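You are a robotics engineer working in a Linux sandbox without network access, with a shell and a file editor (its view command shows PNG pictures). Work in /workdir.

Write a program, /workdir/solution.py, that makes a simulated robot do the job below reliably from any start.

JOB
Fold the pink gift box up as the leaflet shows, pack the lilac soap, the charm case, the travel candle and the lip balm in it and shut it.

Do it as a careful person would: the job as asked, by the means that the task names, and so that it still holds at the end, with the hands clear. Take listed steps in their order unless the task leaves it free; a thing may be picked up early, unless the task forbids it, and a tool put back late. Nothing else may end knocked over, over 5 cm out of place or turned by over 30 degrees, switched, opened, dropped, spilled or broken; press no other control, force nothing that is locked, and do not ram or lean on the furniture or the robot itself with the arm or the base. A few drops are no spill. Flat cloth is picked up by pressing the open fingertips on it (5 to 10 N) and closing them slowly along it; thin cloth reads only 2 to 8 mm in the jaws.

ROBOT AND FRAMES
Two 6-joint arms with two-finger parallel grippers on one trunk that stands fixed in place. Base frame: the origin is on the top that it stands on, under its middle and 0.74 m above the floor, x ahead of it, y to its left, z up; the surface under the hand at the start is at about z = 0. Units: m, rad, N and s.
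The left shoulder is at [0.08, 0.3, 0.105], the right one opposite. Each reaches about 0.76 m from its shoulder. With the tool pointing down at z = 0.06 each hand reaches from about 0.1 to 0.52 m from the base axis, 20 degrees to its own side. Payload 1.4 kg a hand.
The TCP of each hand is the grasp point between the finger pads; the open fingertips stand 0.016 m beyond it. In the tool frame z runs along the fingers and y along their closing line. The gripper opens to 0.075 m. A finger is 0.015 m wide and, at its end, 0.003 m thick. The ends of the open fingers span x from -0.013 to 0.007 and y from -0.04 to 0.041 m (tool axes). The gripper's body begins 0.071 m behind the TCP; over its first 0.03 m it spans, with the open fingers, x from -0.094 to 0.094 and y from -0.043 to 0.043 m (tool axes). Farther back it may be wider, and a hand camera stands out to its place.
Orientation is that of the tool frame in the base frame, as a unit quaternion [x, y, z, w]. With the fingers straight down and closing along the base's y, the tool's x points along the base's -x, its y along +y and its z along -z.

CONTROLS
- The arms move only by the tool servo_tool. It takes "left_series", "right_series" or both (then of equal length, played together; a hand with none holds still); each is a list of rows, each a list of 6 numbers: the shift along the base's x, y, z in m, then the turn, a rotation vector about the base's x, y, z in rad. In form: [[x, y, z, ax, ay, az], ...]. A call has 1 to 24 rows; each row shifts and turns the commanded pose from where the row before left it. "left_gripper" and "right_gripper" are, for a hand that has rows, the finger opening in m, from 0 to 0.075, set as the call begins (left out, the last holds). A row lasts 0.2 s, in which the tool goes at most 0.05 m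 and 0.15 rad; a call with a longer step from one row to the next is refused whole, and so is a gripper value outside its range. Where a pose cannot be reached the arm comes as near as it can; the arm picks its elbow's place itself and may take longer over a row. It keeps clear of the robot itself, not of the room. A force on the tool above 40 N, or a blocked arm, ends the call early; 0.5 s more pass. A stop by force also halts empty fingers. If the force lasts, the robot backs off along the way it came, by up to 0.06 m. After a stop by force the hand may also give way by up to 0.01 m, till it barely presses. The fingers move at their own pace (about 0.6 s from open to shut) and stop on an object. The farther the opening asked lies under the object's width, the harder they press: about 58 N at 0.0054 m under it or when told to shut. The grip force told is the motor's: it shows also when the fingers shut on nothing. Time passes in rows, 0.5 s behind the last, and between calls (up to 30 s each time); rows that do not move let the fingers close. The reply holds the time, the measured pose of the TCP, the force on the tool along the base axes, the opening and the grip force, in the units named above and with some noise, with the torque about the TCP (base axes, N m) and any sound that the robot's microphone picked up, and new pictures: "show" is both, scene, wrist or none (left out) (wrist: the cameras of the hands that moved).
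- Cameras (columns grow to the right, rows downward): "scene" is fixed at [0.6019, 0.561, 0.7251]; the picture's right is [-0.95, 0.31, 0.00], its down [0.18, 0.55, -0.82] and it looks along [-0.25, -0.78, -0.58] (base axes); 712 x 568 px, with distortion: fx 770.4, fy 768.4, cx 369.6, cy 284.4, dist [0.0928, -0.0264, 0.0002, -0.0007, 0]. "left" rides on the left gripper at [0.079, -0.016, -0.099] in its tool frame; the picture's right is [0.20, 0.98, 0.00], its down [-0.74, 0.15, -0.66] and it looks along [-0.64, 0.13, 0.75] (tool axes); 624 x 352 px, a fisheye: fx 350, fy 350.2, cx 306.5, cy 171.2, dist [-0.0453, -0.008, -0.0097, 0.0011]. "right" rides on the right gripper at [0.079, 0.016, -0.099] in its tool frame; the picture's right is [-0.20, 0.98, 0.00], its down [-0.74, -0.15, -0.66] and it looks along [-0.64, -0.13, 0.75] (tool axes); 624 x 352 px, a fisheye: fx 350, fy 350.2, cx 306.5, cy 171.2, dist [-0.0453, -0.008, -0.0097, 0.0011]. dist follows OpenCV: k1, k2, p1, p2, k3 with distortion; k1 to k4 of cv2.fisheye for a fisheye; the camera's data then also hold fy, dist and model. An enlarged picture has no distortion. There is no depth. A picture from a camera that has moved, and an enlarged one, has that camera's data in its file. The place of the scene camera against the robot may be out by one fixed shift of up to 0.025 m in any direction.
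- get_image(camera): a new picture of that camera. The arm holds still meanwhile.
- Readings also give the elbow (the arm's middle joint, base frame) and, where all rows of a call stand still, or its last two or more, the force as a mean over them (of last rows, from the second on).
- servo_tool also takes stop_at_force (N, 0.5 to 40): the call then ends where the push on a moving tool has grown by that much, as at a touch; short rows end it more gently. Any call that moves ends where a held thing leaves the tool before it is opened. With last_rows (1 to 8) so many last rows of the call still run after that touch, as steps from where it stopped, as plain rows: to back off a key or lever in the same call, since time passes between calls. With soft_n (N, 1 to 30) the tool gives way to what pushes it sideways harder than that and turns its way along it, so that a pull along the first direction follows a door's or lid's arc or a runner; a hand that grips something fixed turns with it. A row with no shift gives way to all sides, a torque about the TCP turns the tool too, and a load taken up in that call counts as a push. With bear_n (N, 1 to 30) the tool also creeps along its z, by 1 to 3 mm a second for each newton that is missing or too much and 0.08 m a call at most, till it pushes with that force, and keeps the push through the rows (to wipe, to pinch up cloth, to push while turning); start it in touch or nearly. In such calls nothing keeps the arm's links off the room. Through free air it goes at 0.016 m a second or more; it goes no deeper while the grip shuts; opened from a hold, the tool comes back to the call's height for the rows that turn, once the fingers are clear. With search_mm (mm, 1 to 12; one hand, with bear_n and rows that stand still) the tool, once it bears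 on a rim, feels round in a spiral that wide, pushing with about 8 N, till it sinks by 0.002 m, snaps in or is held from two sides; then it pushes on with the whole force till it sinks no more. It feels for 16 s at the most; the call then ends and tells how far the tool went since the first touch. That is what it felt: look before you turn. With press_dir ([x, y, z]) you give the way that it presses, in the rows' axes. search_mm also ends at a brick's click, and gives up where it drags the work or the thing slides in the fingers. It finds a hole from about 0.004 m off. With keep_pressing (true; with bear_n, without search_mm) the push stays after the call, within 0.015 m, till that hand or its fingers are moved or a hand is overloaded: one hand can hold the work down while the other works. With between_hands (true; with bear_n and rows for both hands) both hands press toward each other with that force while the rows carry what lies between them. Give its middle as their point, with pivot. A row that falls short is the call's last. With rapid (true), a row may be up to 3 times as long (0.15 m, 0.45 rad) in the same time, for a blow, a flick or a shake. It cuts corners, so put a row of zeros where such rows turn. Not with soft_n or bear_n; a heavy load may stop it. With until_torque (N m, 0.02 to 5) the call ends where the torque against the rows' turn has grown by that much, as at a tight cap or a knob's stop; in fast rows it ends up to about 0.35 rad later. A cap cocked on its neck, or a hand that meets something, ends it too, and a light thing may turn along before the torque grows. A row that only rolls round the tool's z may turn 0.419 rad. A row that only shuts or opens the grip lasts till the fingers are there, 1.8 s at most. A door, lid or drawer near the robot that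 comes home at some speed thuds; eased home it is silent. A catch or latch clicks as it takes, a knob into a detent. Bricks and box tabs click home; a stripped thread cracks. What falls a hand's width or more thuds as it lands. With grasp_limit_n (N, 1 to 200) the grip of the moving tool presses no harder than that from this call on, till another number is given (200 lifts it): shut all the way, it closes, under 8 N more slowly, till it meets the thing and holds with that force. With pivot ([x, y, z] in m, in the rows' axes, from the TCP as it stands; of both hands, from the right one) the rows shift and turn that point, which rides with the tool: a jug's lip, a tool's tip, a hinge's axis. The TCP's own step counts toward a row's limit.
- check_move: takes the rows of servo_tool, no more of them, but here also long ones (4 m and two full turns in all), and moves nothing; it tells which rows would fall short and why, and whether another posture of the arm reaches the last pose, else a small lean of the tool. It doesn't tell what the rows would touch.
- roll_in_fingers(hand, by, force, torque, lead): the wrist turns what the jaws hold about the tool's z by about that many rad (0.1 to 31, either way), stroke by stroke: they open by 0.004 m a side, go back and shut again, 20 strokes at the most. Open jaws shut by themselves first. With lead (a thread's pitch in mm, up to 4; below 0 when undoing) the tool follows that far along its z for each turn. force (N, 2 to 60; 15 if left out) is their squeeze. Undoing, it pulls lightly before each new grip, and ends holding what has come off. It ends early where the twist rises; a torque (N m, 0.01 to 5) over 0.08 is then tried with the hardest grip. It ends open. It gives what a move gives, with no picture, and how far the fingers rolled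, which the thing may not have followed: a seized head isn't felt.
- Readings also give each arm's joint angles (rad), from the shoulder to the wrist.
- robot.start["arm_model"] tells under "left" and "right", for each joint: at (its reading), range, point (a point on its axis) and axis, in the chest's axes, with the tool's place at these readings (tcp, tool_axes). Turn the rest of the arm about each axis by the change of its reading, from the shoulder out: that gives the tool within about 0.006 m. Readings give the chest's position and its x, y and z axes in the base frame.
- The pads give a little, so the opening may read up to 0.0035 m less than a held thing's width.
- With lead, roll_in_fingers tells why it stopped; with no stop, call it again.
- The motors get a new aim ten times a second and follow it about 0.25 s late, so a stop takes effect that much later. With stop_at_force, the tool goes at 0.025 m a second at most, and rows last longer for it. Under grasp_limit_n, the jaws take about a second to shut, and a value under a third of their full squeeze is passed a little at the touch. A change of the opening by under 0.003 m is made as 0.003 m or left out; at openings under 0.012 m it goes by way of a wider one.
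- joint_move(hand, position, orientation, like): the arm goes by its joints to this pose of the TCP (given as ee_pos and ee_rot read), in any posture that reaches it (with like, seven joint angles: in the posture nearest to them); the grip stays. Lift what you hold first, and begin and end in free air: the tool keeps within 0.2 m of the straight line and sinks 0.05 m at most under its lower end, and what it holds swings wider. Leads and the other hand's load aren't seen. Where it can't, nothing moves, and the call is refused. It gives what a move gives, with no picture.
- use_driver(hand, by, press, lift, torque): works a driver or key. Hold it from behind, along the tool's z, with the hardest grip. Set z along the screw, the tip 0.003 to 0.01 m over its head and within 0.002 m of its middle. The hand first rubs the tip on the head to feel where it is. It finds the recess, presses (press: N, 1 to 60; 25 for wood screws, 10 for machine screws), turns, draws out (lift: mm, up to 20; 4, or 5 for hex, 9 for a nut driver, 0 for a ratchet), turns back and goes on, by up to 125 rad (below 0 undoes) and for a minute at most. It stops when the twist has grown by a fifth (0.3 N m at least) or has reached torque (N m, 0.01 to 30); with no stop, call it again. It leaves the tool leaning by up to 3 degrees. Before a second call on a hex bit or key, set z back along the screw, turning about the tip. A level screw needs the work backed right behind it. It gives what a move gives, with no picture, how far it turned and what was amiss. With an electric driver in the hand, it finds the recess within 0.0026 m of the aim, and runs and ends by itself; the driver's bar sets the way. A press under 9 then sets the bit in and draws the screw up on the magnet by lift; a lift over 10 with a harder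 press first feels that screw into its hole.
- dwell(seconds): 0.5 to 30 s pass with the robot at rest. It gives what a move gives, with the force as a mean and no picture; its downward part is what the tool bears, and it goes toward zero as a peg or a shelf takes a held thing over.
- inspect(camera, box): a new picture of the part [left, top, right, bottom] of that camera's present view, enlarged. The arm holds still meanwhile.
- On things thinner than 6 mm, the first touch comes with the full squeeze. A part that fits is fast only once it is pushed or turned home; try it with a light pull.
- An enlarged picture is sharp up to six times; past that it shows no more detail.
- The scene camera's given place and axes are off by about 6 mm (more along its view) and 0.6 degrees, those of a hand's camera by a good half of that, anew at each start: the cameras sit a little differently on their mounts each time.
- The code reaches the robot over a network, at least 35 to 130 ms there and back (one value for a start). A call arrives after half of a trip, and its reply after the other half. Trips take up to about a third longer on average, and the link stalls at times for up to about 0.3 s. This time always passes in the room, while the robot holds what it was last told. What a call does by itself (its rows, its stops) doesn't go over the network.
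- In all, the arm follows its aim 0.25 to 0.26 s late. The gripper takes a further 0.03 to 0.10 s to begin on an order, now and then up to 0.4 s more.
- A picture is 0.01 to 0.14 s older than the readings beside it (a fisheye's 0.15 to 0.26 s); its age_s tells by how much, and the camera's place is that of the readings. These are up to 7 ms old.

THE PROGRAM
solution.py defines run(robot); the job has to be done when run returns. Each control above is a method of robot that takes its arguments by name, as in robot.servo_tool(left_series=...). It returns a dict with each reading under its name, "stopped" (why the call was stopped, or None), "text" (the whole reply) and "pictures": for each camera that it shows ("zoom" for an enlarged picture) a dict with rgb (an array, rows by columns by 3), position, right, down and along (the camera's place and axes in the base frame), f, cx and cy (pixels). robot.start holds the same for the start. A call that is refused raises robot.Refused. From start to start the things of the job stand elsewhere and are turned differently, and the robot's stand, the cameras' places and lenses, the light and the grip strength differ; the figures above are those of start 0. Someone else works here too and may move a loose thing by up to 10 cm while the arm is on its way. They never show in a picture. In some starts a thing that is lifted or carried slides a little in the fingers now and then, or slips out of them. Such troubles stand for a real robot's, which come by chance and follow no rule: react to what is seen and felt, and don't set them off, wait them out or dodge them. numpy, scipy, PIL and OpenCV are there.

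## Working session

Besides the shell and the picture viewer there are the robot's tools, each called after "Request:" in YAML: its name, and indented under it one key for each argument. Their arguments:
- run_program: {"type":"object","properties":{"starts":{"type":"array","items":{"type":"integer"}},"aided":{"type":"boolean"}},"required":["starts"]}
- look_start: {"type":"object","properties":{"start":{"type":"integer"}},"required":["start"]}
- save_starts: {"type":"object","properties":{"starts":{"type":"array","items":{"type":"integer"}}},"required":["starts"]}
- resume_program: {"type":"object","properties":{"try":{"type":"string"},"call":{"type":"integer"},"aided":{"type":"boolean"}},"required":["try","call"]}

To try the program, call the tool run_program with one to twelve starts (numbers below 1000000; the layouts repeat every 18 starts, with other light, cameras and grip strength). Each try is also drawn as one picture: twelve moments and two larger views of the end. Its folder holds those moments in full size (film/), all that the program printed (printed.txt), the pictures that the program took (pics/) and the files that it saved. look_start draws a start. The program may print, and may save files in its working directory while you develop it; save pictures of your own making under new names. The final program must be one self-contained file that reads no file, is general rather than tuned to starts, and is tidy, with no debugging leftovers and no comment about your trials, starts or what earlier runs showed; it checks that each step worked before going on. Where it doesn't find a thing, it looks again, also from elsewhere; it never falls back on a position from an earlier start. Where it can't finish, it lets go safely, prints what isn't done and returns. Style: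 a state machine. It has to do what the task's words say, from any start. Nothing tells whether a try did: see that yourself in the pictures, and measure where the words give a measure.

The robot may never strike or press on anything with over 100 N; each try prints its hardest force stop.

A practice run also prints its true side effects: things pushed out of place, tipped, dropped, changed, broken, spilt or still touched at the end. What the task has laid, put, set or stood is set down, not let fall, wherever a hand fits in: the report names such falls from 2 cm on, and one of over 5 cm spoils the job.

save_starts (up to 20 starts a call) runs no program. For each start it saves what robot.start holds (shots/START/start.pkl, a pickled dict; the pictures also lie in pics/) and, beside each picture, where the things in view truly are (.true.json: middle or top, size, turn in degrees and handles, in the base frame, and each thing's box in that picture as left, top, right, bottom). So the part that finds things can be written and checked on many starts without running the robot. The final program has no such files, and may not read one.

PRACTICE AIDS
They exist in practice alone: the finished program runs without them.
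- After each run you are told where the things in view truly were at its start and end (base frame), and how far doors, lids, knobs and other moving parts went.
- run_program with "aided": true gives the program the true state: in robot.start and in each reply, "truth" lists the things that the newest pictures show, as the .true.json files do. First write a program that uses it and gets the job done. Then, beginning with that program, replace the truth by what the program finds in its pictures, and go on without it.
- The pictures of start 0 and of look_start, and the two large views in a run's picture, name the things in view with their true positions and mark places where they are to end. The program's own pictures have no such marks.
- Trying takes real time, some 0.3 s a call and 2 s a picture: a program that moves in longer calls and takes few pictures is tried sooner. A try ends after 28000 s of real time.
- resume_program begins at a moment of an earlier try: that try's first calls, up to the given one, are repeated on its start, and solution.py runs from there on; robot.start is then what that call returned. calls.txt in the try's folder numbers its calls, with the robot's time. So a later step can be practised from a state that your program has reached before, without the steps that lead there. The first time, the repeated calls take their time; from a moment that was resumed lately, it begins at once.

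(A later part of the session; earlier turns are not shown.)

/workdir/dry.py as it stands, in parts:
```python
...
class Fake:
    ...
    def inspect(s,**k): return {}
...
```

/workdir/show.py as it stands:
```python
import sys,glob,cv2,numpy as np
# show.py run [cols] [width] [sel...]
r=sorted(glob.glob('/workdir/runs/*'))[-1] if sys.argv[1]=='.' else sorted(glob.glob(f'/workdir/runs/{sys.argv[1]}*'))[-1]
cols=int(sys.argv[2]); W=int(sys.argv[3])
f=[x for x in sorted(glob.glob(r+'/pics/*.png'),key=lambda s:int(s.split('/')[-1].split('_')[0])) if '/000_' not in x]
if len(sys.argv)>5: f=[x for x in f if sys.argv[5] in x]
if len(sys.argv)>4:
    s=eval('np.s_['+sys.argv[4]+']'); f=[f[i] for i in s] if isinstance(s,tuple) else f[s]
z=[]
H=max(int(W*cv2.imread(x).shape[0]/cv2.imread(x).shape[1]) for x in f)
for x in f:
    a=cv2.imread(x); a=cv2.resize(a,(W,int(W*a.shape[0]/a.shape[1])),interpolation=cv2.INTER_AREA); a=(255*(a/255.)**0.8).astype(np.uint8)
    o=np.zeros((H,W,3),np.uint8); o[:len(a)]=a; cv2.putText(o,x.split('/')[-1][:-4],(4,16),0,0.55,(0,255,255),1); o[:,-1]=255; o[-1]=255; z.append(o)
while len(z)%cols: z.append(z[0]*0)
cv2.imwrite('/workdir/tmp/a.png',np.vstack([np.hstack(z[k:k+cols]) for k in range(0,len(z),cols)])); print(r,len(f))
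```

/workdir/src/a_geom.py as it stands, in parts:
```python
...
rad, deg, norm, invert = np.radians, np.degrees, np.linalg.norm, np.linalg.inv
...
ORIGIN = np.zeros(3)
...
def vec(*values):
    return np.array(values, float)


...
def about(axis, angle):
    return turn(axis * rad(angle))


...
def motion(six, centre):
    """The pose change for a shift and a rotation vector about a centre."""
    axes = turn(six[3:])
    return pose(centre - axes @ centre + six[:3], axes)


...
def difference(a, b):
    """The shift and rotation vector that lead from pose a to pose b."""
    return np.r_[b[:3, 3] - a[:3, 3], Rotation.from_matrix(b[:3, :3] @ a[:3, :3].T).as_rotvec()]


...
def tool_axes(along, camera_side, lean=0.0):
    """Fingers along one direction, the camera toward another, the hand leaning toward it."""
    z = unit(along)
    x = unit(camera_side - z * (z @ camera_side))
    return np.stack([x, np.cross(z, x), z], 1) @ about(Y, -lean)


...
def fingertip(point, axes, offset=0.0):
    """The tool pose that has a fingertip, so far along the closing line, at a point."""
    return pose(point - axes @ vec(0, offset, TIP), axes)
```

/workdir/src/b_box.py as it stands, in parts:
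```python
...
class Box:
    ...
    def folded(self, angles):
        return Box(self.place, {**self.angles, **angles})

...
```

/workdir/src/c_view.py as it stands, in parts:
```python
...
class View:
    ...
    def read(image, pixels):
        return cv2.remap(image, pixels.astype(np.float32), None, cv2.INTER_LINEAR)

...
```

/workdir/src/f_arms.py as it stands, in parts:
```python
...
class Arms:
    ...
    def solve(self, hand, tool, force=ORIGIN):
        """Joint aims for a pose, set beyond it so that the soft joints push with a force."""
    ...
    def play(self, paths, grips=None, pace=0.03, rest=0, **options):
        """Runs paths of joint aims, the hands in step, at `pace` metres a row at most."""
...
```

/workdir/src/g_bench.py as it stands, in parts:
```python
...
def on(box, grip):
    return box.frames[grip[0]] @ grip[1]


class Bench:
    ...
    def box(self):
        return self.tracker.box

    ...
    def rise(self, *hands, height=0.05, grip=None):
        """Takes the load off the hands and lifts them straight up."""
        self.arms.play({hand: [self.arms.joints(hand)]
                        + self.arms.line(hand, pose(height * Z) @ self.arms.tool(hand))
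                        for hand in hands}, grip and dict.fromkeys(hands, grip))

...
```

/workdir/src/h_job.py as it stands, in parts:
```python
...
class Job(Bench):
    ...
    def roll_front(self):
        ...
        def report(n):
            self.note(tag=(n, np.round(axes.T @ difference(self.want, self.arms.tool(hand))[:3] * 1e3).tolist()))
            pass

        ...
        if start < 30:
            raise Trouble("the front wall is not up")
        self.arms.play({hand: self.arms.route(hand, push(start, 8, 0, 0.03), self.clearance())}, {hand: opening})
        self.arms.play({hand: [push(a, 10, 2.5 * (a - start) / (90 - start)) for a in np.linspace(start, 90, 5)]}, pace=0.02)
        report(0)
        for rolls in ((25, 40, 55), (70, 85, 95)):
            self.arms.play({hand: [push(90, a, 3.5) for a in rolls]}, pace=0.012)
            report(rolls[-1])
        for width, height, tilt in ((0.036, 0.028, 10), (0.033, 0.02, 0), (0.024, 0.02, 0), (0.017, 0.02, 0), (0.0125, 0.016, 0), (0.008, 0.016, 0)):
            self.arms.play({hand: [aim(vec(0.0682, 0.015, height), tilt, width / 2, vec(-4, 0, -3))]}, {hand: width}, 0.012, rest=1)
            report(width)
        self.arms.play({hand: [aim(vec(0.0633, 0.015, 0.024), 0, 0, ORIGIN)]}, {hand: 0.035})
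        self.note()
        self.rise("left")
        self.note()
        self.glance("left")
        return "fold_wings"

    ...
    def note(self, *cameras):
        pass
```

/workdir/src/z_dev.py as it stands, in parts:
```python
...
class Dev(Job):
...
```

Request:
resume_program:
  try: "026_start15"
  call: 73
  aided: true

```text
start 15: the program ran to its end; ended at 268 s after 75 calls; force stops 0; side effects: pamper box left side is still touched; picture: runs/039_start15/film.png
truly, at the start (base frame, m): pink gift box middle [0.198, 0.074, 0.002], turned 91.0 degrees; lilac soap middle [0.235, -0.197, 0.013], turned -100.0 degrees; pink gift box inside top [0.197, 0.074, 0.003], turned 91.0 degrees; charm case middle [0.198, -0.108, 0.015], turned -169.0 degrees; travel candle middle [0.369, 0.265, 0.014], turned 104.0 degrees; lip balm middle [0.21, 0.448, 0.012], turned -155.0 degrees; pink gift box right front ear middle [0.286, 0.189, 0.002], turned to -0.0 degrees (shut 90.0, open 0.0); pink gift box inner wall middle [0.336, 0.078, 0.002], turned to 0.0 degrees (shut 90.0, open 0.0); pink gift box right side middle [0.196, 0.187, 0.002], turned to 0.0 degrees (shut 90.0, open 0.0); pink gift box wall top middle [0.311, 0.077, 0.002], turned to -0.0 degrees (shut 90.0, open 0.0); pink gift box front wall middle [0.287, 0.076, 0.002], turned to -0.0 degrees (shut 90.0, open 0.0); pink gift box left front ear middle [0.291, -0.036, 0.002], turned to -0.0 degrees (shut 90.0, open 0.0); pink gift box right back ear middle [0.108, 0.185, 0.002], turned to 0.0 degrees (shut 90.0, open 0.0); pink gift box left side middle [0.201, -0.039, 0.002], turned to 0.0 degrees (shut 90.0, open 0.0); pink gift box back wall middle [0.11, 0.072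, 0.002], turned to -0.0 degrees (shut 90.0, open 0.0); pink gift box left back ear middle [0.113, -0.041, 0.002], turned to 0.0 degrees (shut 90.0, open 0.0)
truly, at the end (base frame, m): pink gift box middle [0.266, 0.046, 0.002], turned 160.0 degrees; lilac soap middle [0.245, -0.428, 0.013], turned -126.0 degrees; pink gift box inside top [0.266, 0.044, 0.003], turned 160.0 degrees; charm case middle [0.268, -0.248, 0.015], turned 176.0 degrees; travel candle middle [0.306, 0.473, 0.014], turned 128.0 degrees; lip balm middle [0.21, 0.448, 0.012], turned -155.0 degrees; pink gift box inner wall middle [0.292, 0.116, 0.052], turned to 61.7 degrees (shut 90.0, open 0.0); pink gift box left side middle [0.352, 0.015, 0.023], turned to 92.1 degrees (shut 90.0, open 0.0); pink gift box left back ear middle [0.306, -0.039, 0.022], turned to 83.6 degrees (shut 90.0, open 0.0); pink gift box wall top middle [0.298, 0.134, 0.039], turned to 37.5 degrees (shut 90.0, open 0.0); pink gift box front wall middle [0.294, 0.121, 0.018], turned to 51.2 degrees (shut 90.0, open 0.0); pink gift box right front ear middle [0.222, 0.137, 0.03], turned to 73.7 degrees (shut 90.0, open 0.0); pink gift box left front ear middle [0.348, 0.084, 0.022], turned to 89.3 degrees (shut 90.0, open 0.0); pink gift box back wall middle [0.236, -0.037, 0.002], turned to 0.2 degrees (shut 90.0, open 0.0); pink gift box right side middle [0.174, 0.079, 0.022], turned to 72.4 degrees (shut 90.0, open 0.0); pink gift box left lid wing middle [0.304, -0.153, 0.002], turned to 0.4 degrees (shut 90.0, open 0.0)
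truly, parts that move: pink gift box right front ear turns from 90 (shut) to 0 (open) degrees: -0 at the start, -0 to 124.5 on the way, 73.7 at the end; pink gift box inner wall turns from 90 (shut) to 0 (open) degrees: 0 at the start, 0 to 114.7 on the way, 61.7 at the end; pink gift box right side turns from 90 (shut) to 0 (open) degrees: 0 at the start, 0 to 87.9 on the way, 72.4 at the end; pink gift box wall top turns from 90 (shut) to 0 (open) degrees: -0 at the start, -0 to 67.8 on the way, 37.5 at the end; pink gift box front wall turns from 90 (shut) to 0 (open) degrees: -0 at the start, -0 to 90.8 on the way, 51.2 at the end; pink gift box left front ear turns from 90 (shut) to 0 (open) degrees: -0 at the start, -1.1 to 140.6 on the way, 89.3 at the end; pink gift box right back ear turns from 90 (shut) to 0 (open) degrees: 0 at the start, -1.4 to 158.9 on the way, 83.1 at the end; pink gift box left side turns from 90 (shut) to 0 (open) degrees: 0 at the start, 0 to 92.1 on the way, 92.1 at the end
```

```bash
cd /workdir && ./out 170
```

```text
== fold_ears call 74 t 120 (298,-15,2) h9 s+71 s-70
   79 0 (298,-14,3) h11 s+72 s-70 | w 2.1 75.0 F [2, 1, 0] [-1, 0, -1]
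   80  (338,-6,6) h21 nose-3 roll-0 s+69 be+159 s-70 | w 2.1 75.0 F [-1, -2, 5] [-1, -1, 0]
   88 0 (318,-14,2) h14 s+71 be+84 s-70 | w 2.1 75.0 F [-1, 1, 0] [-1, 0, -1]
   89  (305,-8,2) h6 s+71 fe+112 be+84 s-70 | w 2.1 75.0 F [1, -2, 6] [-1, 1, -1]
   98 35 (334,-19,3) h-5 nose-1 roll-0 s+71 fe+56 be+83 s-71 be-21 | w 75.0 2.1 F [-1, 0, -1] [-1, -1, -1]
   99  (341,-15,5) h-1 nose-3 roll+0 s+71 fe+56 be+83 s-73 be-162 | w 75.0 2.1 F [-1, 0, -1] [-3, 0, 4]
   108 0 (338,-11,2) h-1 s+71 fe+55 be+83 s-71 be-84 | w 75.0 1.8 F [-2, 0, -1] [-1, 0, 0]
   109  (333,-14,2) h3 s+71 fe+55 be+83 s-73 fe-141 be-84 | w 75.0 1.8 F [0, 0, 0] [0, 1, 6]
== take_front call 115 t 218 (337,-16,2) h1 s+71 fe+55 be+83 s-71 fe-72 be-84
   119  (263,43,25) h70 nose-1 roll-13 s+71 fe+55 be+83 s-79 fe-72 be-84 | w 75.0 2.1 F [0, -1, -1] [1, 1, -1]
   124  (267,46,2) h70 fr=14 to=7 in=5 s+71 fe+55 be+83 s-80 fe-72 be-84 | w 2.1 2.1 F [1, 2, 1] [-2, -1, 2]
== raise_front call 124 t 236 (267,46,2) h70 fr=14 to=7 in=5 s+71 fe+55 be+83 s-80 fe-72 be-84
   125  (265,45,2) h71 fr=65 to=8 in=7 s+60 fe+76 be+83 s-76 fe-82 be-84 | w 2.1 2.1 F [2, 6, 7] [0, 1, 11]
   126  (265,45,2) h71 fr=81 to=6 in=4 s+60 fe+85 be+83 s-92 fe-89 be-84 | w 2.1 2.1 F [0, 4, 5] [1, 1, 13]
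   129  (267,46,2) h70 fr=38 s+60 fe+56 be+83 s-92 fe-88 be-84 | w 39.9 2.1 F [0, 0, 0] [1, -1, 18]
== roll_front call 130 t 243 (267,46,2) h70 fr=38 s+60 fe+56 be+83 s-92 fe-88 be-84
   132 (0, [-0.0, 1.0, -3.0]) (267,46,2) h70 fr=90 to=5 in=4 s+59 fe+91 be+83 s-92 fe-90 be-84 | w 36.9 2.1 F [2, 2, 0] [0, 0, 16]
   133 (55, [4.0, 2.0, 2.0]) (267,46,2) h70 fr=91 to=28 in=12 s+60 fe+102 be+83 s-92 fe-90 be-84 | w 36.6 2.1 F [1, 5, 4] [0, -1, 16]
   134 (95, [3.0, 2.0, 9.0]) (267,46,2) h70 fr=91 to=58 in=12 s+71 fe+118 be+83 s-92 fe-90 be-84 | w 36.9 2.1 F [1, 4, 9] [0, 0, 17]
   135 (0.036, [4.0, 2.0, 16.0]) (267,45,2) h70 fr=91 to=68 in=18 s+81 fe+124 be+83 s-92 fe-90 be-84 | w 36.6 2.1 F [0, 11, 14] [0, -1, 17]
   136 (0.033, [-6.0, -1.0, 10.0]) (267,45,2) h70 fr=90 to=68 in=60 s+86 fe+94 be+83 s-92 fe-90 be-84 | w 33.0 2.1 F [0, 4, 8] [0, 0, 17]
   138 (0.024, [-6.0, -1.0, 9.0]) (267,45,2) h70 fr=90 to=68 in=76 s+87 fe+93 be+83 s-92 fe-90 be-84 | w 23.7 2.1 F [0, 3, 8] [0, -3, 17]
   140 (0.017, [-6.0, -2.0, 7.0]) (266,46,2) h70 fr=90 to=65 in=94 s+87 fe+91 be+83 s-92 fe-90 be-84 | w 17.4 2.1 F [2, 3, 6] [-1, -2, 18]
   142 (0.0125, [-6.0, -2.0, 7.0]) (266,46,2) h70 fr=90 to=64 in=108 s+88 fe+90 be+83 s-92 fe-90 be-84 | w 12.6 2.1 F [0, 3, 6] [-1, -2, 17]
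   143 (0.008, [-6.0, -2.0, 7.0]) (266,45,2) h70 fr=90 to=65 in=115 s+88 fe+90 be+83 s-92 fe-90 be-84 | w 8.7 2.1 F [0, 2, 8] [1, -2, 18]
   144  (266,45,2) h70 fr=87 to=54 in=93 s+88 fe+89 be+83 s-92 fe-90 be-84 | w 34.8 2.1 F [-1, -1, 0] [0, -2, 18]
   145  (266,46,2) h70 fr=51 to=38 in=62 s+73 fe+74 be+83 s-92 fe-89 be-84 | w 34.5 2.1 F [1, 0, 0] [0, -1, 17]
== fold_wings call 146 t 267 (266,46,2) h70 fr=51 to=38 in=62 s+72 fe+74 be+83 s-92 fe-89 be-84
== END done call 146 t 267 (266,46,2) h70 fr=51 to=38 in=62 s+72 fe+74 be+83 s-92 fe-89 be-84
```

```bash
cd /workdir
python3 - <<'E'
s=open('src/h_job.py').read()
s=s.replace('''        for width, height, tilt in ((0.036''','''        self.arms.play({"right": [self.arms.solve("right", on(self.box.folded({"side-": 87}), self.grips["right"]), -14 * Z)]})
        report('relax')
        for width, height, tilt in ((0.036''')
open('src/h_job.py','w').write(s)
E
./mkdev from=036:roll_front
```

```text
resume 036_start15 call 134
```

Request:
resume_program:
  try: "036_start15"
  call: 134
  aided: true

```text
start 15: the program ran to its end; ended at 269 s after 17 calls; force stops 0; side effects: pamper box left side is still touched; picture: runs/040_start15/film.png
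truly, at the start (base frame, m): pink gift box middle [0.198, 0.074, 0.002], turned 91.0 degrees; lilac soap middle [0.235, -0.197, 0.013], turned -100.0 degrees; pink gift box inside top [0.197, 0.074, 0.003], turned 91.0 degrees; charm case middle [0.198, -0.108, 0.015], turned -169.0 degrees; travel candle middle [0.369, 0.265, 0.014], turned 104.0 degrees; lip balm middle [0.21, 0.448, 0.012], turned -155.0 degrees; pink gift box right front ear middle [0.286, 0.189, 0.002], turned to -0.0 degrees (shut 90.0, open 0.0); pink gift box inner wall middle [0.336, 0.078, 0.002], turned to 0.0 degrees (shut 90.0, open 0.0); pink gift box right side middle [0.196, 0.187, 0.002], turned to 0.0 degrees (shut 90.0, open 0.0); pink gift box wall top middle [0.311, 0.077, 0.002], turned to -0.0 degrees (shut 90.0, open 0.0); pink gift box front wall middle [0.287, 0.076, 0.002], turned to -0.0 degrees (shut 90.0, open 0.0); pink gift box left front ear middle [0.291, -0.036, 0.002], turned to -0.0 degrees (shut 90.0, open 0.0); pink gift box right back ear middle [0.108, 0.185, 0.002], turned to 0.0 degrees (shut 90.0, open 0.0); pink gift box left side middle [0.201, -0.039, 0.002], turned to 0.0 degrees (shut 90.0, open 0.0); pink gift box back wall middle [0.11, 0.072, 0.002], turned to -0.0 degrees (shut 90.0, open 0.0); pink gift box left back ear middle [0.113, -0.041, 0.002], turned to 0.0 degrees (shut 90.0, open 0.0)
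truly, at the end (base frame, m): pink gift box middle [0.267, 0.045, 0.002], turned 161.0 degrees; lilac soap middle [0.245, -0.428, 0.013], turned -126.0 degrees; pink gift box inside top [0.266, 0.044, 0.003], turned 161.0 degrees; charm case middle [0.266, -0.249, 0.015], turned -172.0 degrees; travel candle middle [0.306, 0.473, 0.014], turned 128.0 degrees; lip balm middle [0.21, 0.448, 0.012], turned -155.0 degrees; pink gift box left side middle [0.354, 0.015, 0.023], turned to 87.9 degrees (shut 90.0, open 0.0); pink gift box left back ear middle [0.309, -0.041, 0.024], turned to 80.8 degrees (shut 90.0, open 0.0); pink gift box inner wall middle [0.296, 0.127, 0.063], turned to 7.3 degrees (shut 90.0, open 0.0); pink gift box wall top middle [0.298, 0.133, 0.039], turned to 46.4 degrees (shut 90.0, open 0.0); pink gift box front wall middle [0.293, 0.121, 0.019], turned to 51.9 degrees (shut 90.0, open 0.0); pink gift box right front ear middle [0.22, 0.131, 0.03], turned to 85.7 degrees (shut 90.0, open 0.0); pink gift box left front ear middle [0.35, 0.085, 0.024], turned to 85.5 degrees (shut 90.0, open 0.0); pink gift box back wall middle [0.238, -0.038, 0.002], turned to 0.2 degrees (shut 90.0, open 0.0); pink gift box right side middle [0.174, 0.078, 0.022], turned to 71.8 degrees (shut 90.0, open 0.0); pink gift box left lid wing middle [0.307, -0.153, 0.002], turned to 0.3 degrees (shut 90.0, open 0.0)
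truly, parts that move: pink gift box right front ear turns from 90 (shut) to 0 (open) degrees: -0 at the start, -0 to 121.6 on the way, 85.7 at the end; pink gift box inner wall turns from 90 (shut) to 0 (open) degrees: 0 at the start, 0 to 20.7 on the way, 7.3 at the end; pink gift box right side turns from 90 (shut) to 0 (open) degrees: 0 at the start, 0 to 91.9 on the way, 71.8 at the end; pink gift box wall top turns from 90 (shut) to 0 (open) degrees: -0 at the start, -0 to 83.2 on the way, 46.4 at the end; pink gift box front wall turns from 90 (shut) to 0 (open) degrees: -0 at the start, -0 to 91.1 on the way, 51.9 at the end; pink gift box left front ear turns from 90 (shut) to 0 (open) degrees: -0 at the start, -0 to 100.6 on the way, 85.5 at the end; pink gift box right back ear turns from 90 (shut) to 0 (open) degrees: 0 at the start, 0 to 82.9 on the way, 82.9 at the end; pink gift box left side turns from 90 (shut) to 0 (open) degrees: 0 at the start, 0 to 92.1 on the way, 87.9 at the end
```

```bash
cd /workdir && ./out 170
```

```text
== roll_front call 135 t 252 (267,46,2) h70 fr=38 s+70 fe+86 be+83 s-92 fe-88 be-81
   137 (0, [-1.0, 2.0, -2.0]) (267,46,2) h70 fr=90 to=5 in=3 s+70 fe+90 be+83 s-92 fe-90 be-81 | w 36.9 2.1 F [1, 3, 0] [1, 0, 15]
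   138 (55, [2.0, 2.0, 2.0]) (267,46,2) h70 fr=91 to=32 in=12 s+70 fe+100 be+83 s-92 fe-90 be-81 | w 36.9 2.1 F [2, 5, 5] [0, -1, 17]
   139 (95, [2.0, 3.0, 9.0]) (267,46,2) h70 fr=91 to=59 in=12 s+75 fe+114 be+83 s-92 fe-90 be-81 | w 36.9 2.1 F [0, 4, 8] [0, 0, 17]
   140 ('relax', [1.0, 3.0, 9.0]) (267,46,2) h70 fr=91 to=60 in=12 s+75 fe+114 be+83 s-88 fe-92 be-81 | w 36.9 2.1 F [-1, 4, 7] [-1, 1, 14]
   141 (0.036, [-5.0, 1.0, 11.0]) (267,46,2) h71 fr=91 to=81 in=14 s+90 fe+122 be+83 s-88 fe-100 be-81 | w 36.9 2.1 F [-1, 5, 8] [-2, 0, 13]
   142 (0.033, [-7.0, 1.0, 22.0]) (267,46,2) h71 fr=91 to=79 in=20 s+92 fe+121 be+83 s-88 fe-100 be-81 | w 34.8 2.1 F [-2, 8, 17] [-3, 1, 14]
   143 (0.024, [-8.0, 0.0, 24.0]) (267,46,2) h71 fr=91 to=78 in=21 s+92 fe+121 be+83 s-88 fe-101 be-81 | w 25.8 2.1 F [-1, 6, 19] [-1, 0, 15]
   144 (0.017, [-9.0, -1.0, 26.0]) (267,45,2) h71 fr=91 to=81 in=15 s+90 fe+119 be+83 s-88 fe-99 be-81 | w 17.7 2.1 F [-2, 4, 18] [-1, 0, 14]
   145 (0.0125, [-10.0, -2.0, 30.0]) (267,45,2) h71 fr=91 to=81 in=16 s+91 fe+119 be+83 s-88 fe-99 be-81 | w 14.7 2.1 F [-2, 6, 22] [-3, 0, 14]
   146 (0.008, [-11.0, -3.0, 31.0]) (267,45,2) h71 fr=91 to=81 in=9 s+88 fe+114 be+83 s-88 fe-99 be-81 | w 8.4 2.1 F [-3, 4, 23] [-1, 0, 14]
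   147  (267,45,2) h71 fr=91 to=83 in=19 s+92 fe+111 be+83 s-88 fe-94 be-81 | w 34.5 2.1 F [-1, 2, 11] [-2, 0, 14]
   148  (267,45,2) h71 fr=52 to=46 in=7 s+72 fe+86 be+83 s-88 fe-86 be-81 | w 34.5 2.1 F [-1, 1, -1] [-1, 1, 14]
== fold_wings call 149 t 269 (267,45,2) h71 fr=52 to=46 in=7 s+72 fe+86 be+83 s-88 fe-86 be-81
== END done call 149 t 269 (267,45,2) h71 fr=52 to=46 in=7 s+72 fe+86 be+83 s-88 fe-86 be-81
```

```bash
cd /workdir
python3 - <<'E'
s=open('src/h_job.py').read()
a='''        self.arms.play({"right": [self.arms.solve("right", on(self.box.folded({"side-": 87}), self.grips["right"]), -14 * Z)]})
        report('relax')
'''
s=s.replace(a,'')
s=s.replace('''            report(width)
''','''            report(width)
            if width == 0.033:
'''+''.join('        '+l+'\n' for l in a.splitlines()))
open('src/h_job.py','w').write(s)
E
./mkdev from=039:roll_front
```

```text
resume 039_start15 call 130
```

Request:
resume_program:
  try: "039_start15"
  call: 130
  aided: true

```text
start 15: the program ran to its end; ended at 267 s after 19 calls; force stops 0; side effects: pamper box left side is still touched; picture: runs/041_start15/film.png
truly, at the start (base frame, m): pink gift box middle [0.198, 0.074, 0.002], turned 91.0 degrees; lilac soap middle [0.235, -0.197, 0.013], turned -100.0 degrees; pink gift box inside top [0.197, 0.074, 0.003], turned 91.0 degrees; charm case middle [0.198, -0.108, 0.015], turned -169.0 degrees; travel candle middle [0.369, 0.265, 0.014], turned 104.0 degrees; lip balm middle [0.21, 0.448, 0.012], turned -155.0 degrees; pink gift box right front ear middle [0.286, 0.189, 0.002], turned to -0.0 degrees (shut 90.0, open 0.0); pink gift box inner wall middle [0.336, 0.078, 0.002], turned to 0.0 degrees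 (shut 90.0, open 0.0); pink gift box right side middle [0.196, 0.187, 0.002], turned to 0.0 degrees (shut 90.0, open 0.0); pink gift box wall top middle [0.311, 0.077, 0.002], turned to -0.0 degrees (shut 90.0, open 0.0); pink gift box front wall middle [0.287, 0.076, 0.002], turned to -0.0 degrees (shut 90.0, open 0.0); pink gift box left front ear middle [0.291, -0.036, 0.002], turned to -0.0 degrees (shut 90.0, open 0.0); pink gift box right back ear middle [0.108, 0.185, 0.002], turned to 0.0 degrees (shut 90.0, open 0.0); pink gift box left side middle [0.201, -0.039, 0.002], turned to 0.0 degrees (shut 90.0, open 0.0); pink gift box back wall middle [0.11, 0.072, 0.002], turned to -0.0 degrees (shut 90.0, open 0.0); pink gift box left back ear middle [0.113, -0.041, 0.002], turned to 0.0 degrees (shut 90.0, open 0.0)
truly, at the end (base frame, m): pink gift box middle [0.267, 0.044, 0.002], turned 161.0 degrees; lilac soap middle [0.245, -0.428, 0.013], turned -126.0 degrees; pink gift box inside top [0.267, 0.042, 0.003], turned 161.0 degrees; charm case middle [0.27, -0.249, 0.015], turned 176.0 degrees; travel candle middle [0.306, 0.473, 0.014], turned 128.0 degrees; lip balm middle [0.21, 0.448, 0.012], turned -155.0 degrees; pink gift box inner wall middle [0.292, 0.114, 0.052], turned to 59.2 degrees (shut 90.0, open 0.0); pink gift box left side middle [0.354, 0.013, 0.023], turned to 87.9 degrees (shut 90.0, open 0.0); pink gift box left back ear middle [0.31, -0.041, 0.024], turned to 83.6 degrees (shut 90.0, open 0.0); pink gift box wall top middle [0.298, 0.132, 0.039], turned to 41.6 degrees (shut 90.0, open 0.0); pink gift box front wall middle [0.293, 0.119, 0.018], turned to 51.0 degrees (shut 90.0, open 0.0); pink gift box right front ear middle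 [0.222, 0.134, 0.029], turned to 74.8 degrees (shut 90.0, open 0.0); pink gift box left front ear middle [0.35, 0.084, 0.024], turned to 85.4 degrees (shut 90.0, open 0.0); pink gift box back wall middle [0.238, -0.04, 0.002], turned to 0.2 degrees (shut 90.0, open 0.0); pink gift box right side middle [0.175, 0.076, 0.022], turned to 74.1 degrees (shut 90.0, open 0.0); pink gift box left lid wing middle [0.307, -0.155, 0.002], turned to 0.7 degrees (shut 90.0, open 0.0)
truly, parts that move: pink gift box right front ear turns from 90 (shut) to 0 (open) degrees: -0 at the start, -0 to 121.5 on the way, 74.8 at the end; pink gift box inner wall turns from 90 (shut) to 0 (open) degrees: 0 at the start, 0 to 110 on the way, 59.2 at the end; pink gift box right side turns from 90 (shut) to 0 (open) degrees: 0 at the start, 0 to 88.1 on the way, 74.1 at the end; pink gift box wall top turns from 90 (shut) to 0 (open) degrees: -0 at the start, -0 to 76.4 on the way, 41.6 at the end; pink gift box front wall turns from 90 (shut) to 0 (open) degrees: -0 at the start, -0 to 90.8 on the way, 51 at the end; pink gift box left front ear turns from 90 (shut) to 0 (open) degrees: -0 at the start, -1.1 to 140.6 on the way, 85.4 at the end; pink gift box right back ear turns from 90 (shut) to 0 (open) degrees: 0 at the start, -1.4 to 158.9 on the way, 83.1 at the end; pink gift box left side turns from 90 (shut) to 0 (open) degrees: 0 at the start, 0 to 92.1 on the way, 87.9 at the end
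```

```bash
cd /workdir && ./out 170
```

```text
== roll_front call 131 t 245 (267,46,2) h70 fr=38 s+60 fe+56 be+83 s-92 fe-88 be-84
   133 (0, [0.0, 2.0, -4.0]) (267,46,2) h70 fr=90 to=5 in=3 s+59 fe+91 be+83 s-92 fe-90 be-84 | w 36.9 2.1 F [0, 3, -2] [1, -1, 17]
   134 (55, [4.0, 2.0, 1.0]) (267,46,2) h70 fr=91 to=29 in=12 s+60 fe+103 be+83 s-92 fe-90 be-84 | w 36.9 2.1 F [3, 5, 6] [0, 0, 17]
   135 (95, [3.0, 2.0, 8.0]) (267,45,2) h70 fr=91 to=58 in=12 s+72 fe+118 be+83 s-92 fe-90 be-84 | w 36.9 2.1 F [0, 6, 10] [0, 0, 18]
   136 (0.036, [1.0, 1.0, 14.0]) (267,45,2) h70 fr=90 to=68 in=25 s+86 fe+122 be+83 s-92 fe-90 be-84 | w 36.9 2.1 F [0, 7, 11] [1, 0, 17]
   137 (0.033, [-6.0, -2.0, 12.0]) (267,45,2) h70 fr=90 to=68 in=57 s+86 fe+94 be+83 s-92 fe-90 be-84 | w 33.3 2.1 F [1, 5, 9] [0, 0, 18]
   138 ('relax', [-6.0, -2.0, 10.0]) (267,45,2) h70 fr=91 to=71 in=57 s+87 fe+94 be+83 s-88 fe-90 be-84 | w 33.3 2.1 F [0, 4, 8] [-2, 2, 15]
   139 (0.024, [-7.0, -2.0, 9.0]) (267,45,2) h71 fr=91 to=74 in=68 s+88 fe+93 be+83 s-88 fe-90 be-84 | w 24.0 2.1 F [0, 2, 8] [-3, 0, 15]
   141 (0.017, [-6.0, -2.0, 7.0]) (267,44,2) h71 fr=90 to=76 in=87 s+88 fe+92 be+83 s-88 fe-90 be-84 | w 15.3 2.1 F [0, 3, 7] [-2, 0, 16]
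   143 (0.0125, [-7.0, -3.0, 6.0]) (267,44,2) h71 fr=90 to=69 in=106 s+88 fe+90 be+83 s-88 fe-90 be-84 | w 11.4 2.1 F [0, 3, 6] [-1, 0, 16]
   144 (0.008, [-8.0, -3.0, 6.0]) (267,44,2) h71 fr=90 to=70 in=110 s+88 fe+90 be+83 s-88 fe-90 be-84 | w 9.0 2.1 F [1, 2, 8] [-1, 0, 17]
   145  (267,44,2) h71 fr=87 to=61 in=88 s+88 fe+89 be+83 s-88 fe-89 be-84 | w 35.1 2.1 F [0, 0, 1] [-1, 0, 16]
   146  (267,44,2) h71 fr=51 to=42 in=59 s+74 fe+75 be+83 s-88 fe-85 be-84 | w 34.8 2.1 F [0, 1, -1] [0, 1, 16]
== fold_wings call 147 t 267 (267,44,2) h71 fr=51 to=42 in=59 s+74 fe+75 be+83 s-88 fe-85 be-84
== END done call 147 t 267 (267,44,2) h71 fr=51 to=42 in=59 s+74 fe+75 be+83 s-88 fe-85 be-84
```

```bash
cd /workdir && cat > exp/t42.py <<'E'

def test(self):
    hand='left'; axes=self.box.place[:3,:3]
    self.arms.aim['right']=self.arms.solve("right", on(self.box.folded({"side-": 89.5}), self.grips["right"]), -14 * Z)
    def aim(point, tilt, offset, force):
        tool = fingertip(point, about(Y, tilt) @ tool_axes(-Z, Y, 15), offset)
        self.want = self.box.place @ tool
        return self.arms.solve(hand, self.box.place @ tool, axes @ force)
    def report(n):
        self.note(tag=(n, np.round(axes.T @ difference(self.want, self.arms.tool(hand))[:3] * 1e3).tolist()))
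    self.arms.aim['right']=self.arms.solve("right", on(self.box.folded({"side-": 87}), self.grips["right"]), -14 * Z)
    self.arms.aim['left']=aim(vec(0.0682, 0.015, 0.02), 0, 0.033 / 2, vec(-4, 0, -3))
    self.arms.play({"right": [self.arms.solve("right", on(self.box.folded({"side-": 89.5}), self.grips["right"]), -14 * Z)]})
    report('r')
    for width, height in ((0.033,0.012),(0.027,0.008),(0.021,0.004),(0.015,0.001),(0.008,0.0)):
        self.arms.play({hand: [aim(vec(0.0682, 0.015, height), 0, width / 2, vec(-4, 0, -3))]}, {hand: width}, 0.002, rest=1)
        report(width)
        if width<0.022: self.robot.inspect(camera='left',box=[160,60,480,300])
    self.arms.play({hand: [self.arms.aim[hand]]}, {hand: 0})
    report('full')
    self.robot.inspect(camera='left',box=[160,60,480,300])
    self.arms.play({hand: [aim(vec(0.0682, 0.015, 0.025), 0, 0.007, vec(-4, 0, 0))]}, {hand: 0.014},0.004)
    self.arms.play({hand: [self.arms.aim[hand]]}, {hand: 0}, grasp_limit_n=12)
    report('lim')
    for f in (10, 18, 26):
        self.arms.play({hand: [aim(vec(0.0682, 0.015, 0.02), 0, 0.005, vec(-4, 0, -f))]}, pace=0.012, rest=1)
        report(f)
    self.robot.inspect(camera='left',box=[160,60,480,300])
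    return 'done'
Dev.test=test
E
./mkdev from=039:roll_front first=test extra=exp/t42.py; grep -n "" runs/041*/calls.txt | sed -n 128,142p | cut -c1-120
```

```text
resume 039_start15 call 130
128:128 242.3 s servo_tool
129:129 243.3 s servo_tool
130:130 243.5 s get_image
131:131 244.6 s dwell
132:132 246.5 s servo_tool
133:133 248.3 s servo_tool
134:134 249.5 s servo_tool
135:135 250.8 s servo_tool
136:136 252.2 s servo_tool
137:137 253.4 s servo_tool
138:138 254.2 s servo_tool
139:139 255.3 s servo_tool
140:140 256.7 s servo_tool
141:141 258.8 s servo_tool
142:142 261.0 s servo_tool
```

Request:
resume_program:
  try: "041_start15"
  call: 138
  aided: true

```text
start 15: the program ran to its end; ended at 292 s after 25 calls; force stops 0; side effects: pamper box front is still touched; pamper box inner is still touched; pamper box left side is still touched; picture: runs/042_start15/film.png
truly, at the start (base frame, m): pink gift box middle [0.198, 0.074, 0.002], turned 91.0 degrees; lilac soap middle [0.235, -0.197, 0.013], turned -100.0 degrees; pink gift box inside top [0.197, 0.074, 0.003], turned 91.0 degrees; charm case middle [0.198, -0.108, 0.015], turned -169.0 degrees; travel candle middle [0.369, 0.265, 0.014], turned 104.0 degrees; lip balm middle [0.21, 0.448, 0.012], turned -155.0 degrees; pink gift box right front ear middle [0.286, 0.189, 0.002], turned to -0.0 degrees (shut 90.0, open 0.0); pink gift box inner wall middle [0.336, 0.078, 0.002], turned to 0.0 degrees (shut 90.0, open 0.0); pink gift box right side middle [0.196, 0.187, 0.002], turned to 0.0 degrees (shut 90.0, open 0.0); pink gift box wall top middle [0.311, 0.077, 0.002], turned to -0.0 degrees (shut 90.0, open 0.0); pink gift box front wall middle [0.287, 0.076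, 0.002], turned to -0.0 degrees (shut 90.0, open 0.0); pink gift box left front ear middle [0.291, -0.036, 0.002], turned to -0.0 degrees (shut 90.0, open 0.0); pink gift box right back ear middle [0.108, 0.185, 0.002], turned to 0.0 degrees (shut 90.0, open 0.0); pink gift box left side middle [0.201, -0.039, 0.002], turned to 0.0 degrees (shut 90.0, open 0.0); pink gift box back wall middle [0.11, 0.072, 0.002], turned to -0.0 degrees (shut 90.0, open 0.0); pink gift box left back ear middle [0.113, -0.041, 0.002], turned to 0.0 degrees (shut 90.0, open 0.0)
truly, at the end (base frame, m): pink gift box middle [0.266, 0.043, 0.002], turned 161.0 degrees; lilac soap middle [0.245, -0.428, 0.013], turned -126.0 degrees; pink gift box inside top [0.266, 0.041, 0.003], turned 161.0 degrees; charm case middle [0.271, -0.25, 0.015], turned 174.0 degrees; travel candle middle [0.306, 0.473, 0.014], turned 128.0 degrees; lip balm middle [0.21, 0.448, 0.012], turned -155.0 degrees; pink gift box front wall middle [0.288, 0.106, 0.023], turned to 89.8 degrees (shut 90.0, open 0.0); pink gift box inner wall middle [0.286, 0.1, 0.025], turned to 106.2 degrees (shut 90.0, open 0.0); pink gift box wall top middle [0.287, 0.103, 0.046], turned to 74.1 degrees (shut 90.0, open 0.0); pink gift box left side middle [0.353, 0.013, 0.023], turned to 89.5 degrees (shut 90.0, open 0.0); pink gift box left back ear middle [0.309, -0.041, 0.023], turned to 83.5 degrees (shut 90.0, open 0.0); pink gift box right front ear middle [0.225, 0.124, 0.024], turned to 89.6 degrees (shut 90.0, open 0.0); pink gift box left front ear middle [0.348, 0.082, 0.023], turned to 89.6 degrees (shut 90.0, open 0.0); pink gift box right side middle [0.179, 0.072, 0.023], turned to 88.3 degrees (shut 90.0, open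 0.0); pink gift box back wall middle [0.238, -0.041, 0.002], turned to 0.2 degrees (shut 90.0, open 0.0); pink gift box right back ear middle [0.181, 0.002, 0.024], turned to 83.1 degrees (shut 90.0, open 0.0)
truly, parts that move: pink gift box right front ear turns from 90 (shut) to 0 (open) degrees: -0 at the start, -0 to 121.5 on the way, 89.6 at the end; pink gift box inner wall turns from 90 (shut) to 0 (open) degrees: 0 at the start, 0 to 110 on the way, 106.2 at the end; pink gift box right side turns from 90 (shut) to 0 (open) degrees: 0 at the start, 0 to 88.6 on the way, 88.3 at the end; pink gift box wall top turns from 90 (shut) to 0 (open) degrees: -0 at the start, -0 to 85 on the way, 74.1 at the end; pink gift box front wall turns from 90 (shut) to 0 (open) degrees: -0 at the start, -0 to 90.8 on the way, 89.8 at the end; pink gift box left front ear turns from 90 (shut) to 0 (open) degrees: -0 at the start, -0 to 90.2 on the way, 89.6 at the end; pink gift box right back ear turns from 90 (shut) to 0 (open) degrees: 0 at the start, 0 to 83.1 on the way, 83.1 at the end; pink gift box left side turns from 90 (shut) to 0 (open) degrees: 0 at the start, 0 to 92.1 on the way, 89.5 at the end
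```

```bash
cd /workdir && ./out 170; python3 show.py . 2 700 -6:
```

```text
== test call 131 t 255 (267,46,2) h70 fr=38 s+60 fe+56 be+83 s-92 fe-88 be-84
   133 ('r', [-6.0, -2.0, 8.0]) (267,45,2) h70 fr=91 to=74 in=56 s+87 fe+94 be+83 s-88 fe-90 be-84 | w 33.3 2.1 F [0, 4, 6] [1, 1, 18]
   134 (0.033, [-7.0, -3.0, 9.0]) (267,45,2) h70 fr=91 to=80 in=58 s+88 fe+93 be+83 s-89 fe-90 be-84 | w 33.3 2.1 F [1, 4, 5] [1, 1, 17]
   137 (0.027, [-7.0, -4.0, 4.0]) (267,44,2) h71 fr=89 to=84 in=70 s+88 fe+91 be+83 s-89 fe-90 be-84 | w 27.3 2.1 F [0, 2, 4] [-1, -1, 16]
   138 (0.021, [-7.0, -4.0, 8.0]) (267,43,2) h71 fr=89 to=82 in=82 s+89 fe+90 be+83 s-89 fe-90 be-84 | w 19.2 2.1 F [2, 2, 10] [0, -1, 16]
   142 (0.015, [-6.0, -4.0, 9.0]) (267,44,2) h71 fr=89 to=73 in=99 s+88 fe+90 be+83 s-89 fe-90 be-84 | w 14.4 2.1 F [0, 4, 8] [-1, -1, 16]
   144 (0.008, [-8.0, -4.0, 10.0]) (267,43,2) h71 fr=90 to=70 in=110 s+88 fe+90 be+83 s-89 fe-90 be-84 | w 8.7 2.1 F [0, 2, 10] [-1, -1, 15]
   146 ('full', [-8.0, -4.0, 10.0]) (267,43,2) h71 fr=90 to=70 in=110 s+88 fe+90 be+83 s-89 fe-90 be-84 | w 8.7 2.1 F [0, 2, 11] [-2, 0, 16]
   149 ('lim', [-6.0, -4.0, -7.0]) (267,43,6) h71 nose+0 roll+3 fr=90 to=70 in=108 s+88 fe+90 be+83 s-92 fe-90 be-84 | w 10.2 2.1 F [2, 3, 0] [0, 0, 17]
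   150 (10, [-8.0, -2.0, -5.0]) (267,43,5) h71 nose+0 roll+2 fr=90 to=70 in=110 s+88 fe+90 be+83 s-92 fe-90 be-84 | w 9.3 2.1 F [0, 0, 1] [-1, -2, 16]
   151 (18, [-8.0, -1.0, -9.0]) (267,43,2) h71 fr=90 to=71 in=109 s+88 fe+90 be+83 s-90 fe-90 be-84 | w 9.3 2.1 F [3, 0, 9] [-1, -2, 16]
   152 (26, [-8.0, 1.0, -14.0]) (267,43,2) h71 fr=90 to=74 in=106 s+88 fe+90 be+83 s-90 fe-90 be-84 | w 9.3 2.1 F [3, 0, 13] [-1, -1, 16]
== END done call 153 t 292 (267,43,2) h71 fr=90 to=74 in=106 s+88 fe+90 be+83 s-90 fe-90 be-84
/workdir/runs/042_start15 6
```

View /workdir/tmp/a.png

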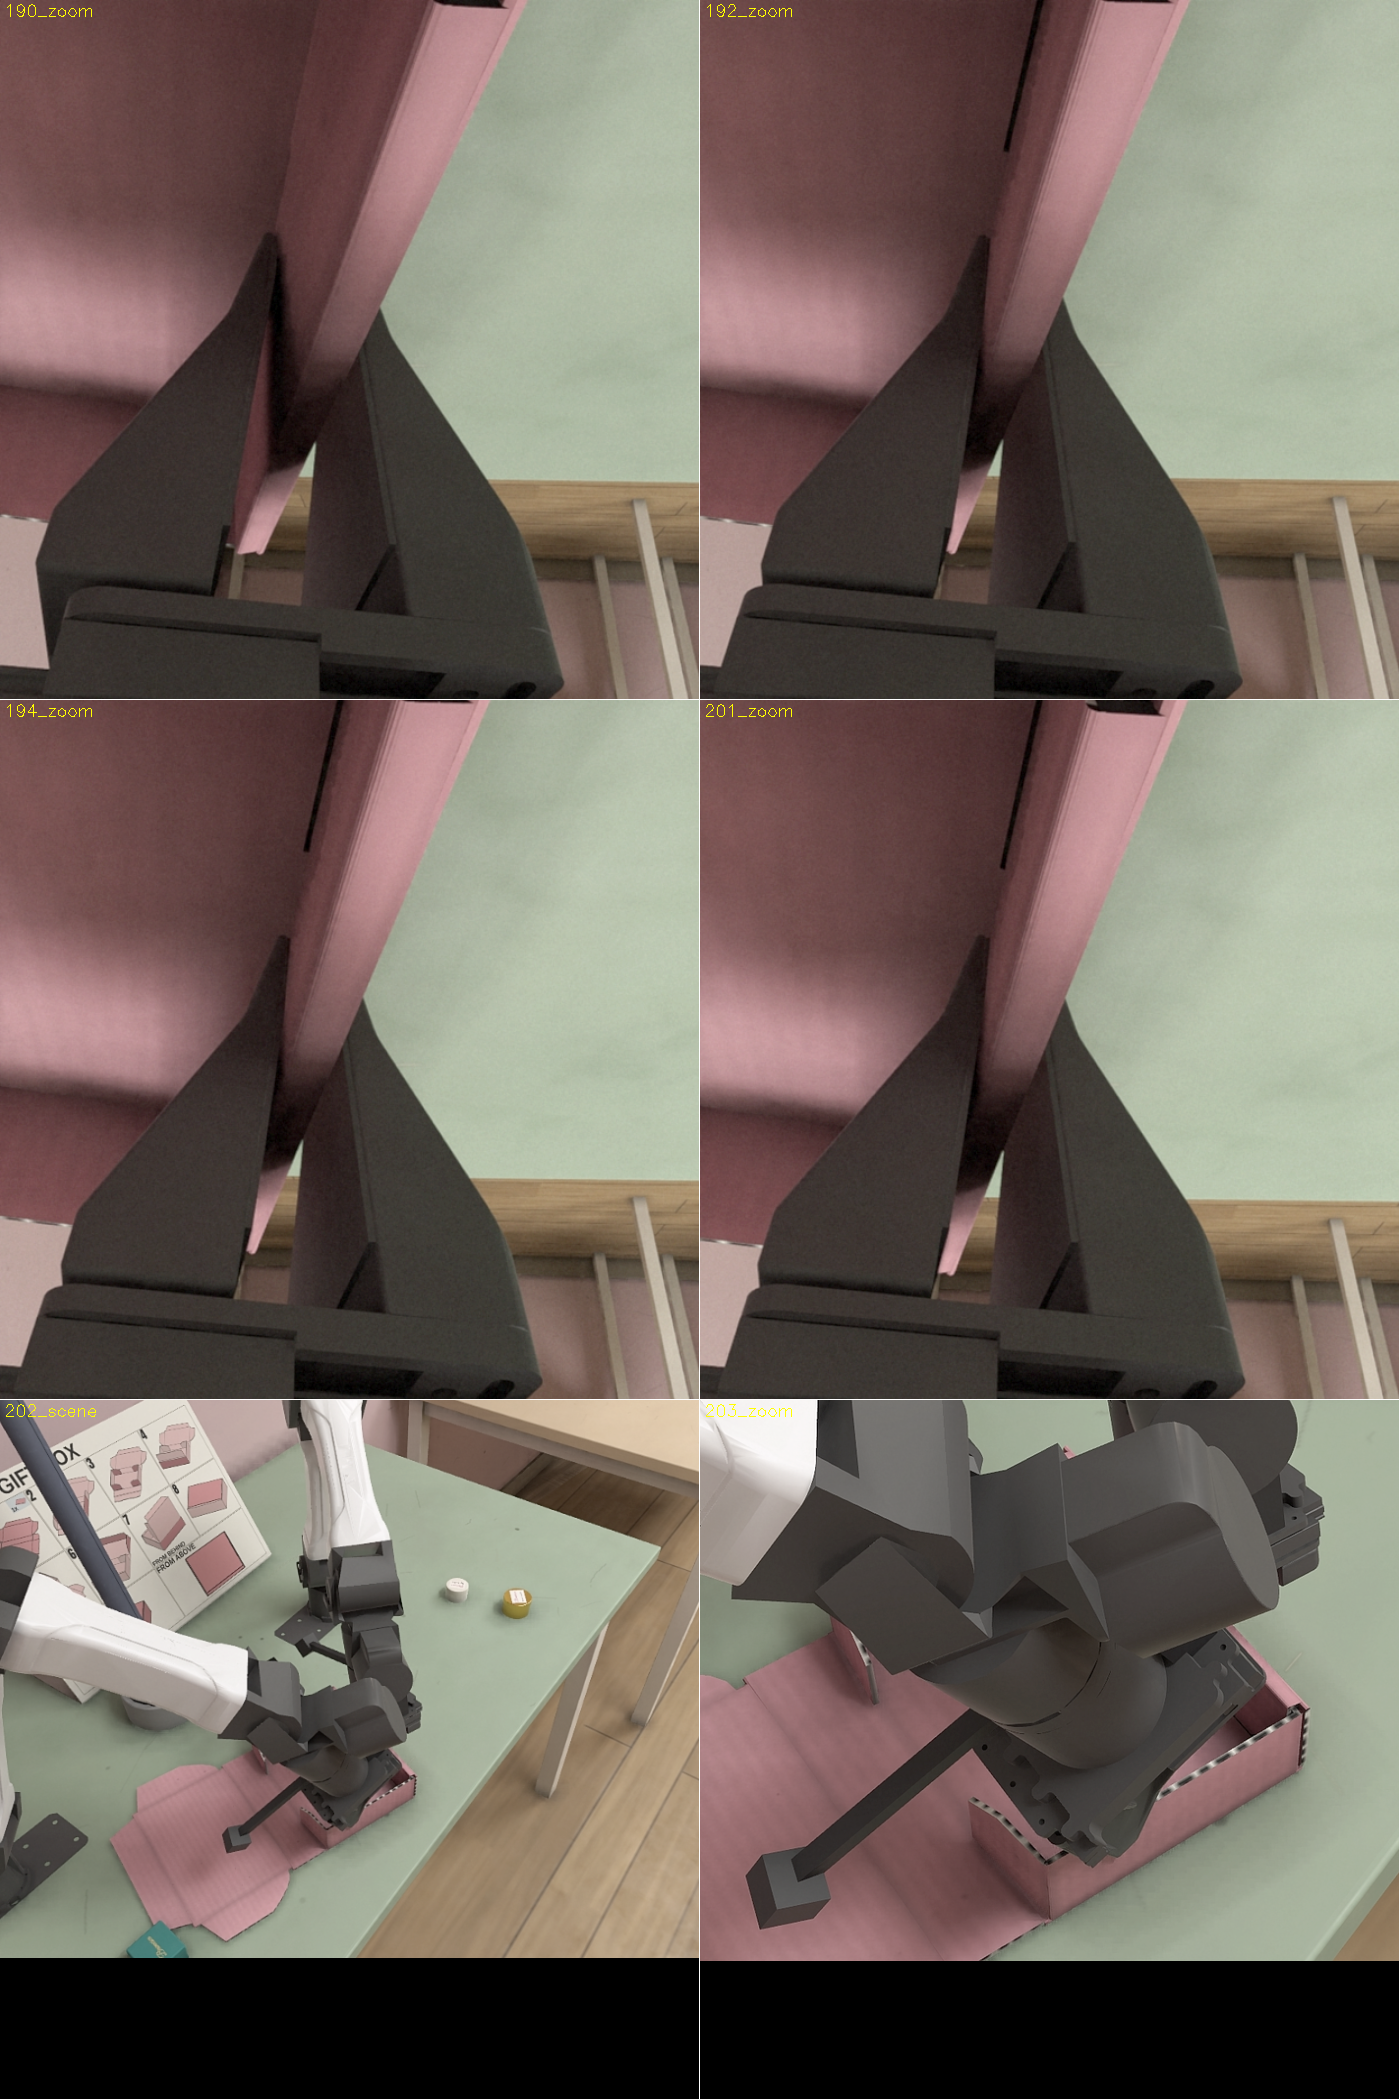

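```bash
cd /workdir && cat > exp/t43.py <<'E'

def test(self):
    hand='left'; axes=self.box.place[:3,:3]
    def aim(point, tilt, offset, force, front=90):
        M=motion(vec(0,0,0,0,rad(90-front),0),vec(0.0667,0,0))
        tool = M @ fingertip(point, about(Y, tilt) @ tool_axes(-Z, Y, 15), offset)
        self.want = self.box.place @ tool
        return self.arms.solve(hand, self.box.place @ tool, axes @ M[:3,:3] @ force)
    def report(n):
        self.note(tag=(n, np.round(axes.T @ difference(self.want, self.arms.tool(hand))[:3] * 1e3).tolist()))
    self.arms.aim['right']=self.arms.solve("right", on(self.box.folded({"side-": 87}), self.grips["right"]), -14 * Z)
    self.arms.aim['left']=aim(vec(0.0682, 0.015, 0.02), 0, 0.033 / 2, vec(-4, 0, -3))
    self.arms.play({"right": [self.arms.solve("right", on(self.box.folded({"side-": 89.5}), self.grips["right"]), -14 * Z)]})
    report('r')
    for width, height, front, f in ((0.033,0.012,90,3),(0.027,0.01,80,2),(0.021,0.006,65,1),(0.015,0.003,60,1),(0.008,0.002,60,1),(0,0.006,60,1)):
        self.arms.play({hand: [aim(vec(0.0682, 0.015, height), 0, max(width,.009) / 2, vec(-f, 0, -4),front)]}, {hand: width}, 0.004, rest=1)
        report(width)
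    for front in (70,80,90,98):
        self.arms.play({hand: [aim(vec(0.0682, 0.015, 0.006), 0, 0.0045, vec(-3, 0, -4),front)]}, None, 0.004, rest=1)
        report(front)
    self.robot.inspect(camera='left',box=[160,60,480,300])
    self.arms.play({hand: [aim(vec(0.0633, 0.015, 0.012), 0, 0, ORIGIN)]}, {hand: 0.035})
    self.note()
    self.rise("left")
    self.note()
    return 'done'
Dev.test=test
E
./mkdev from=039:roll_front first=test extra=exp/t43.py
```

```text
resume 039_start15 call 130
```

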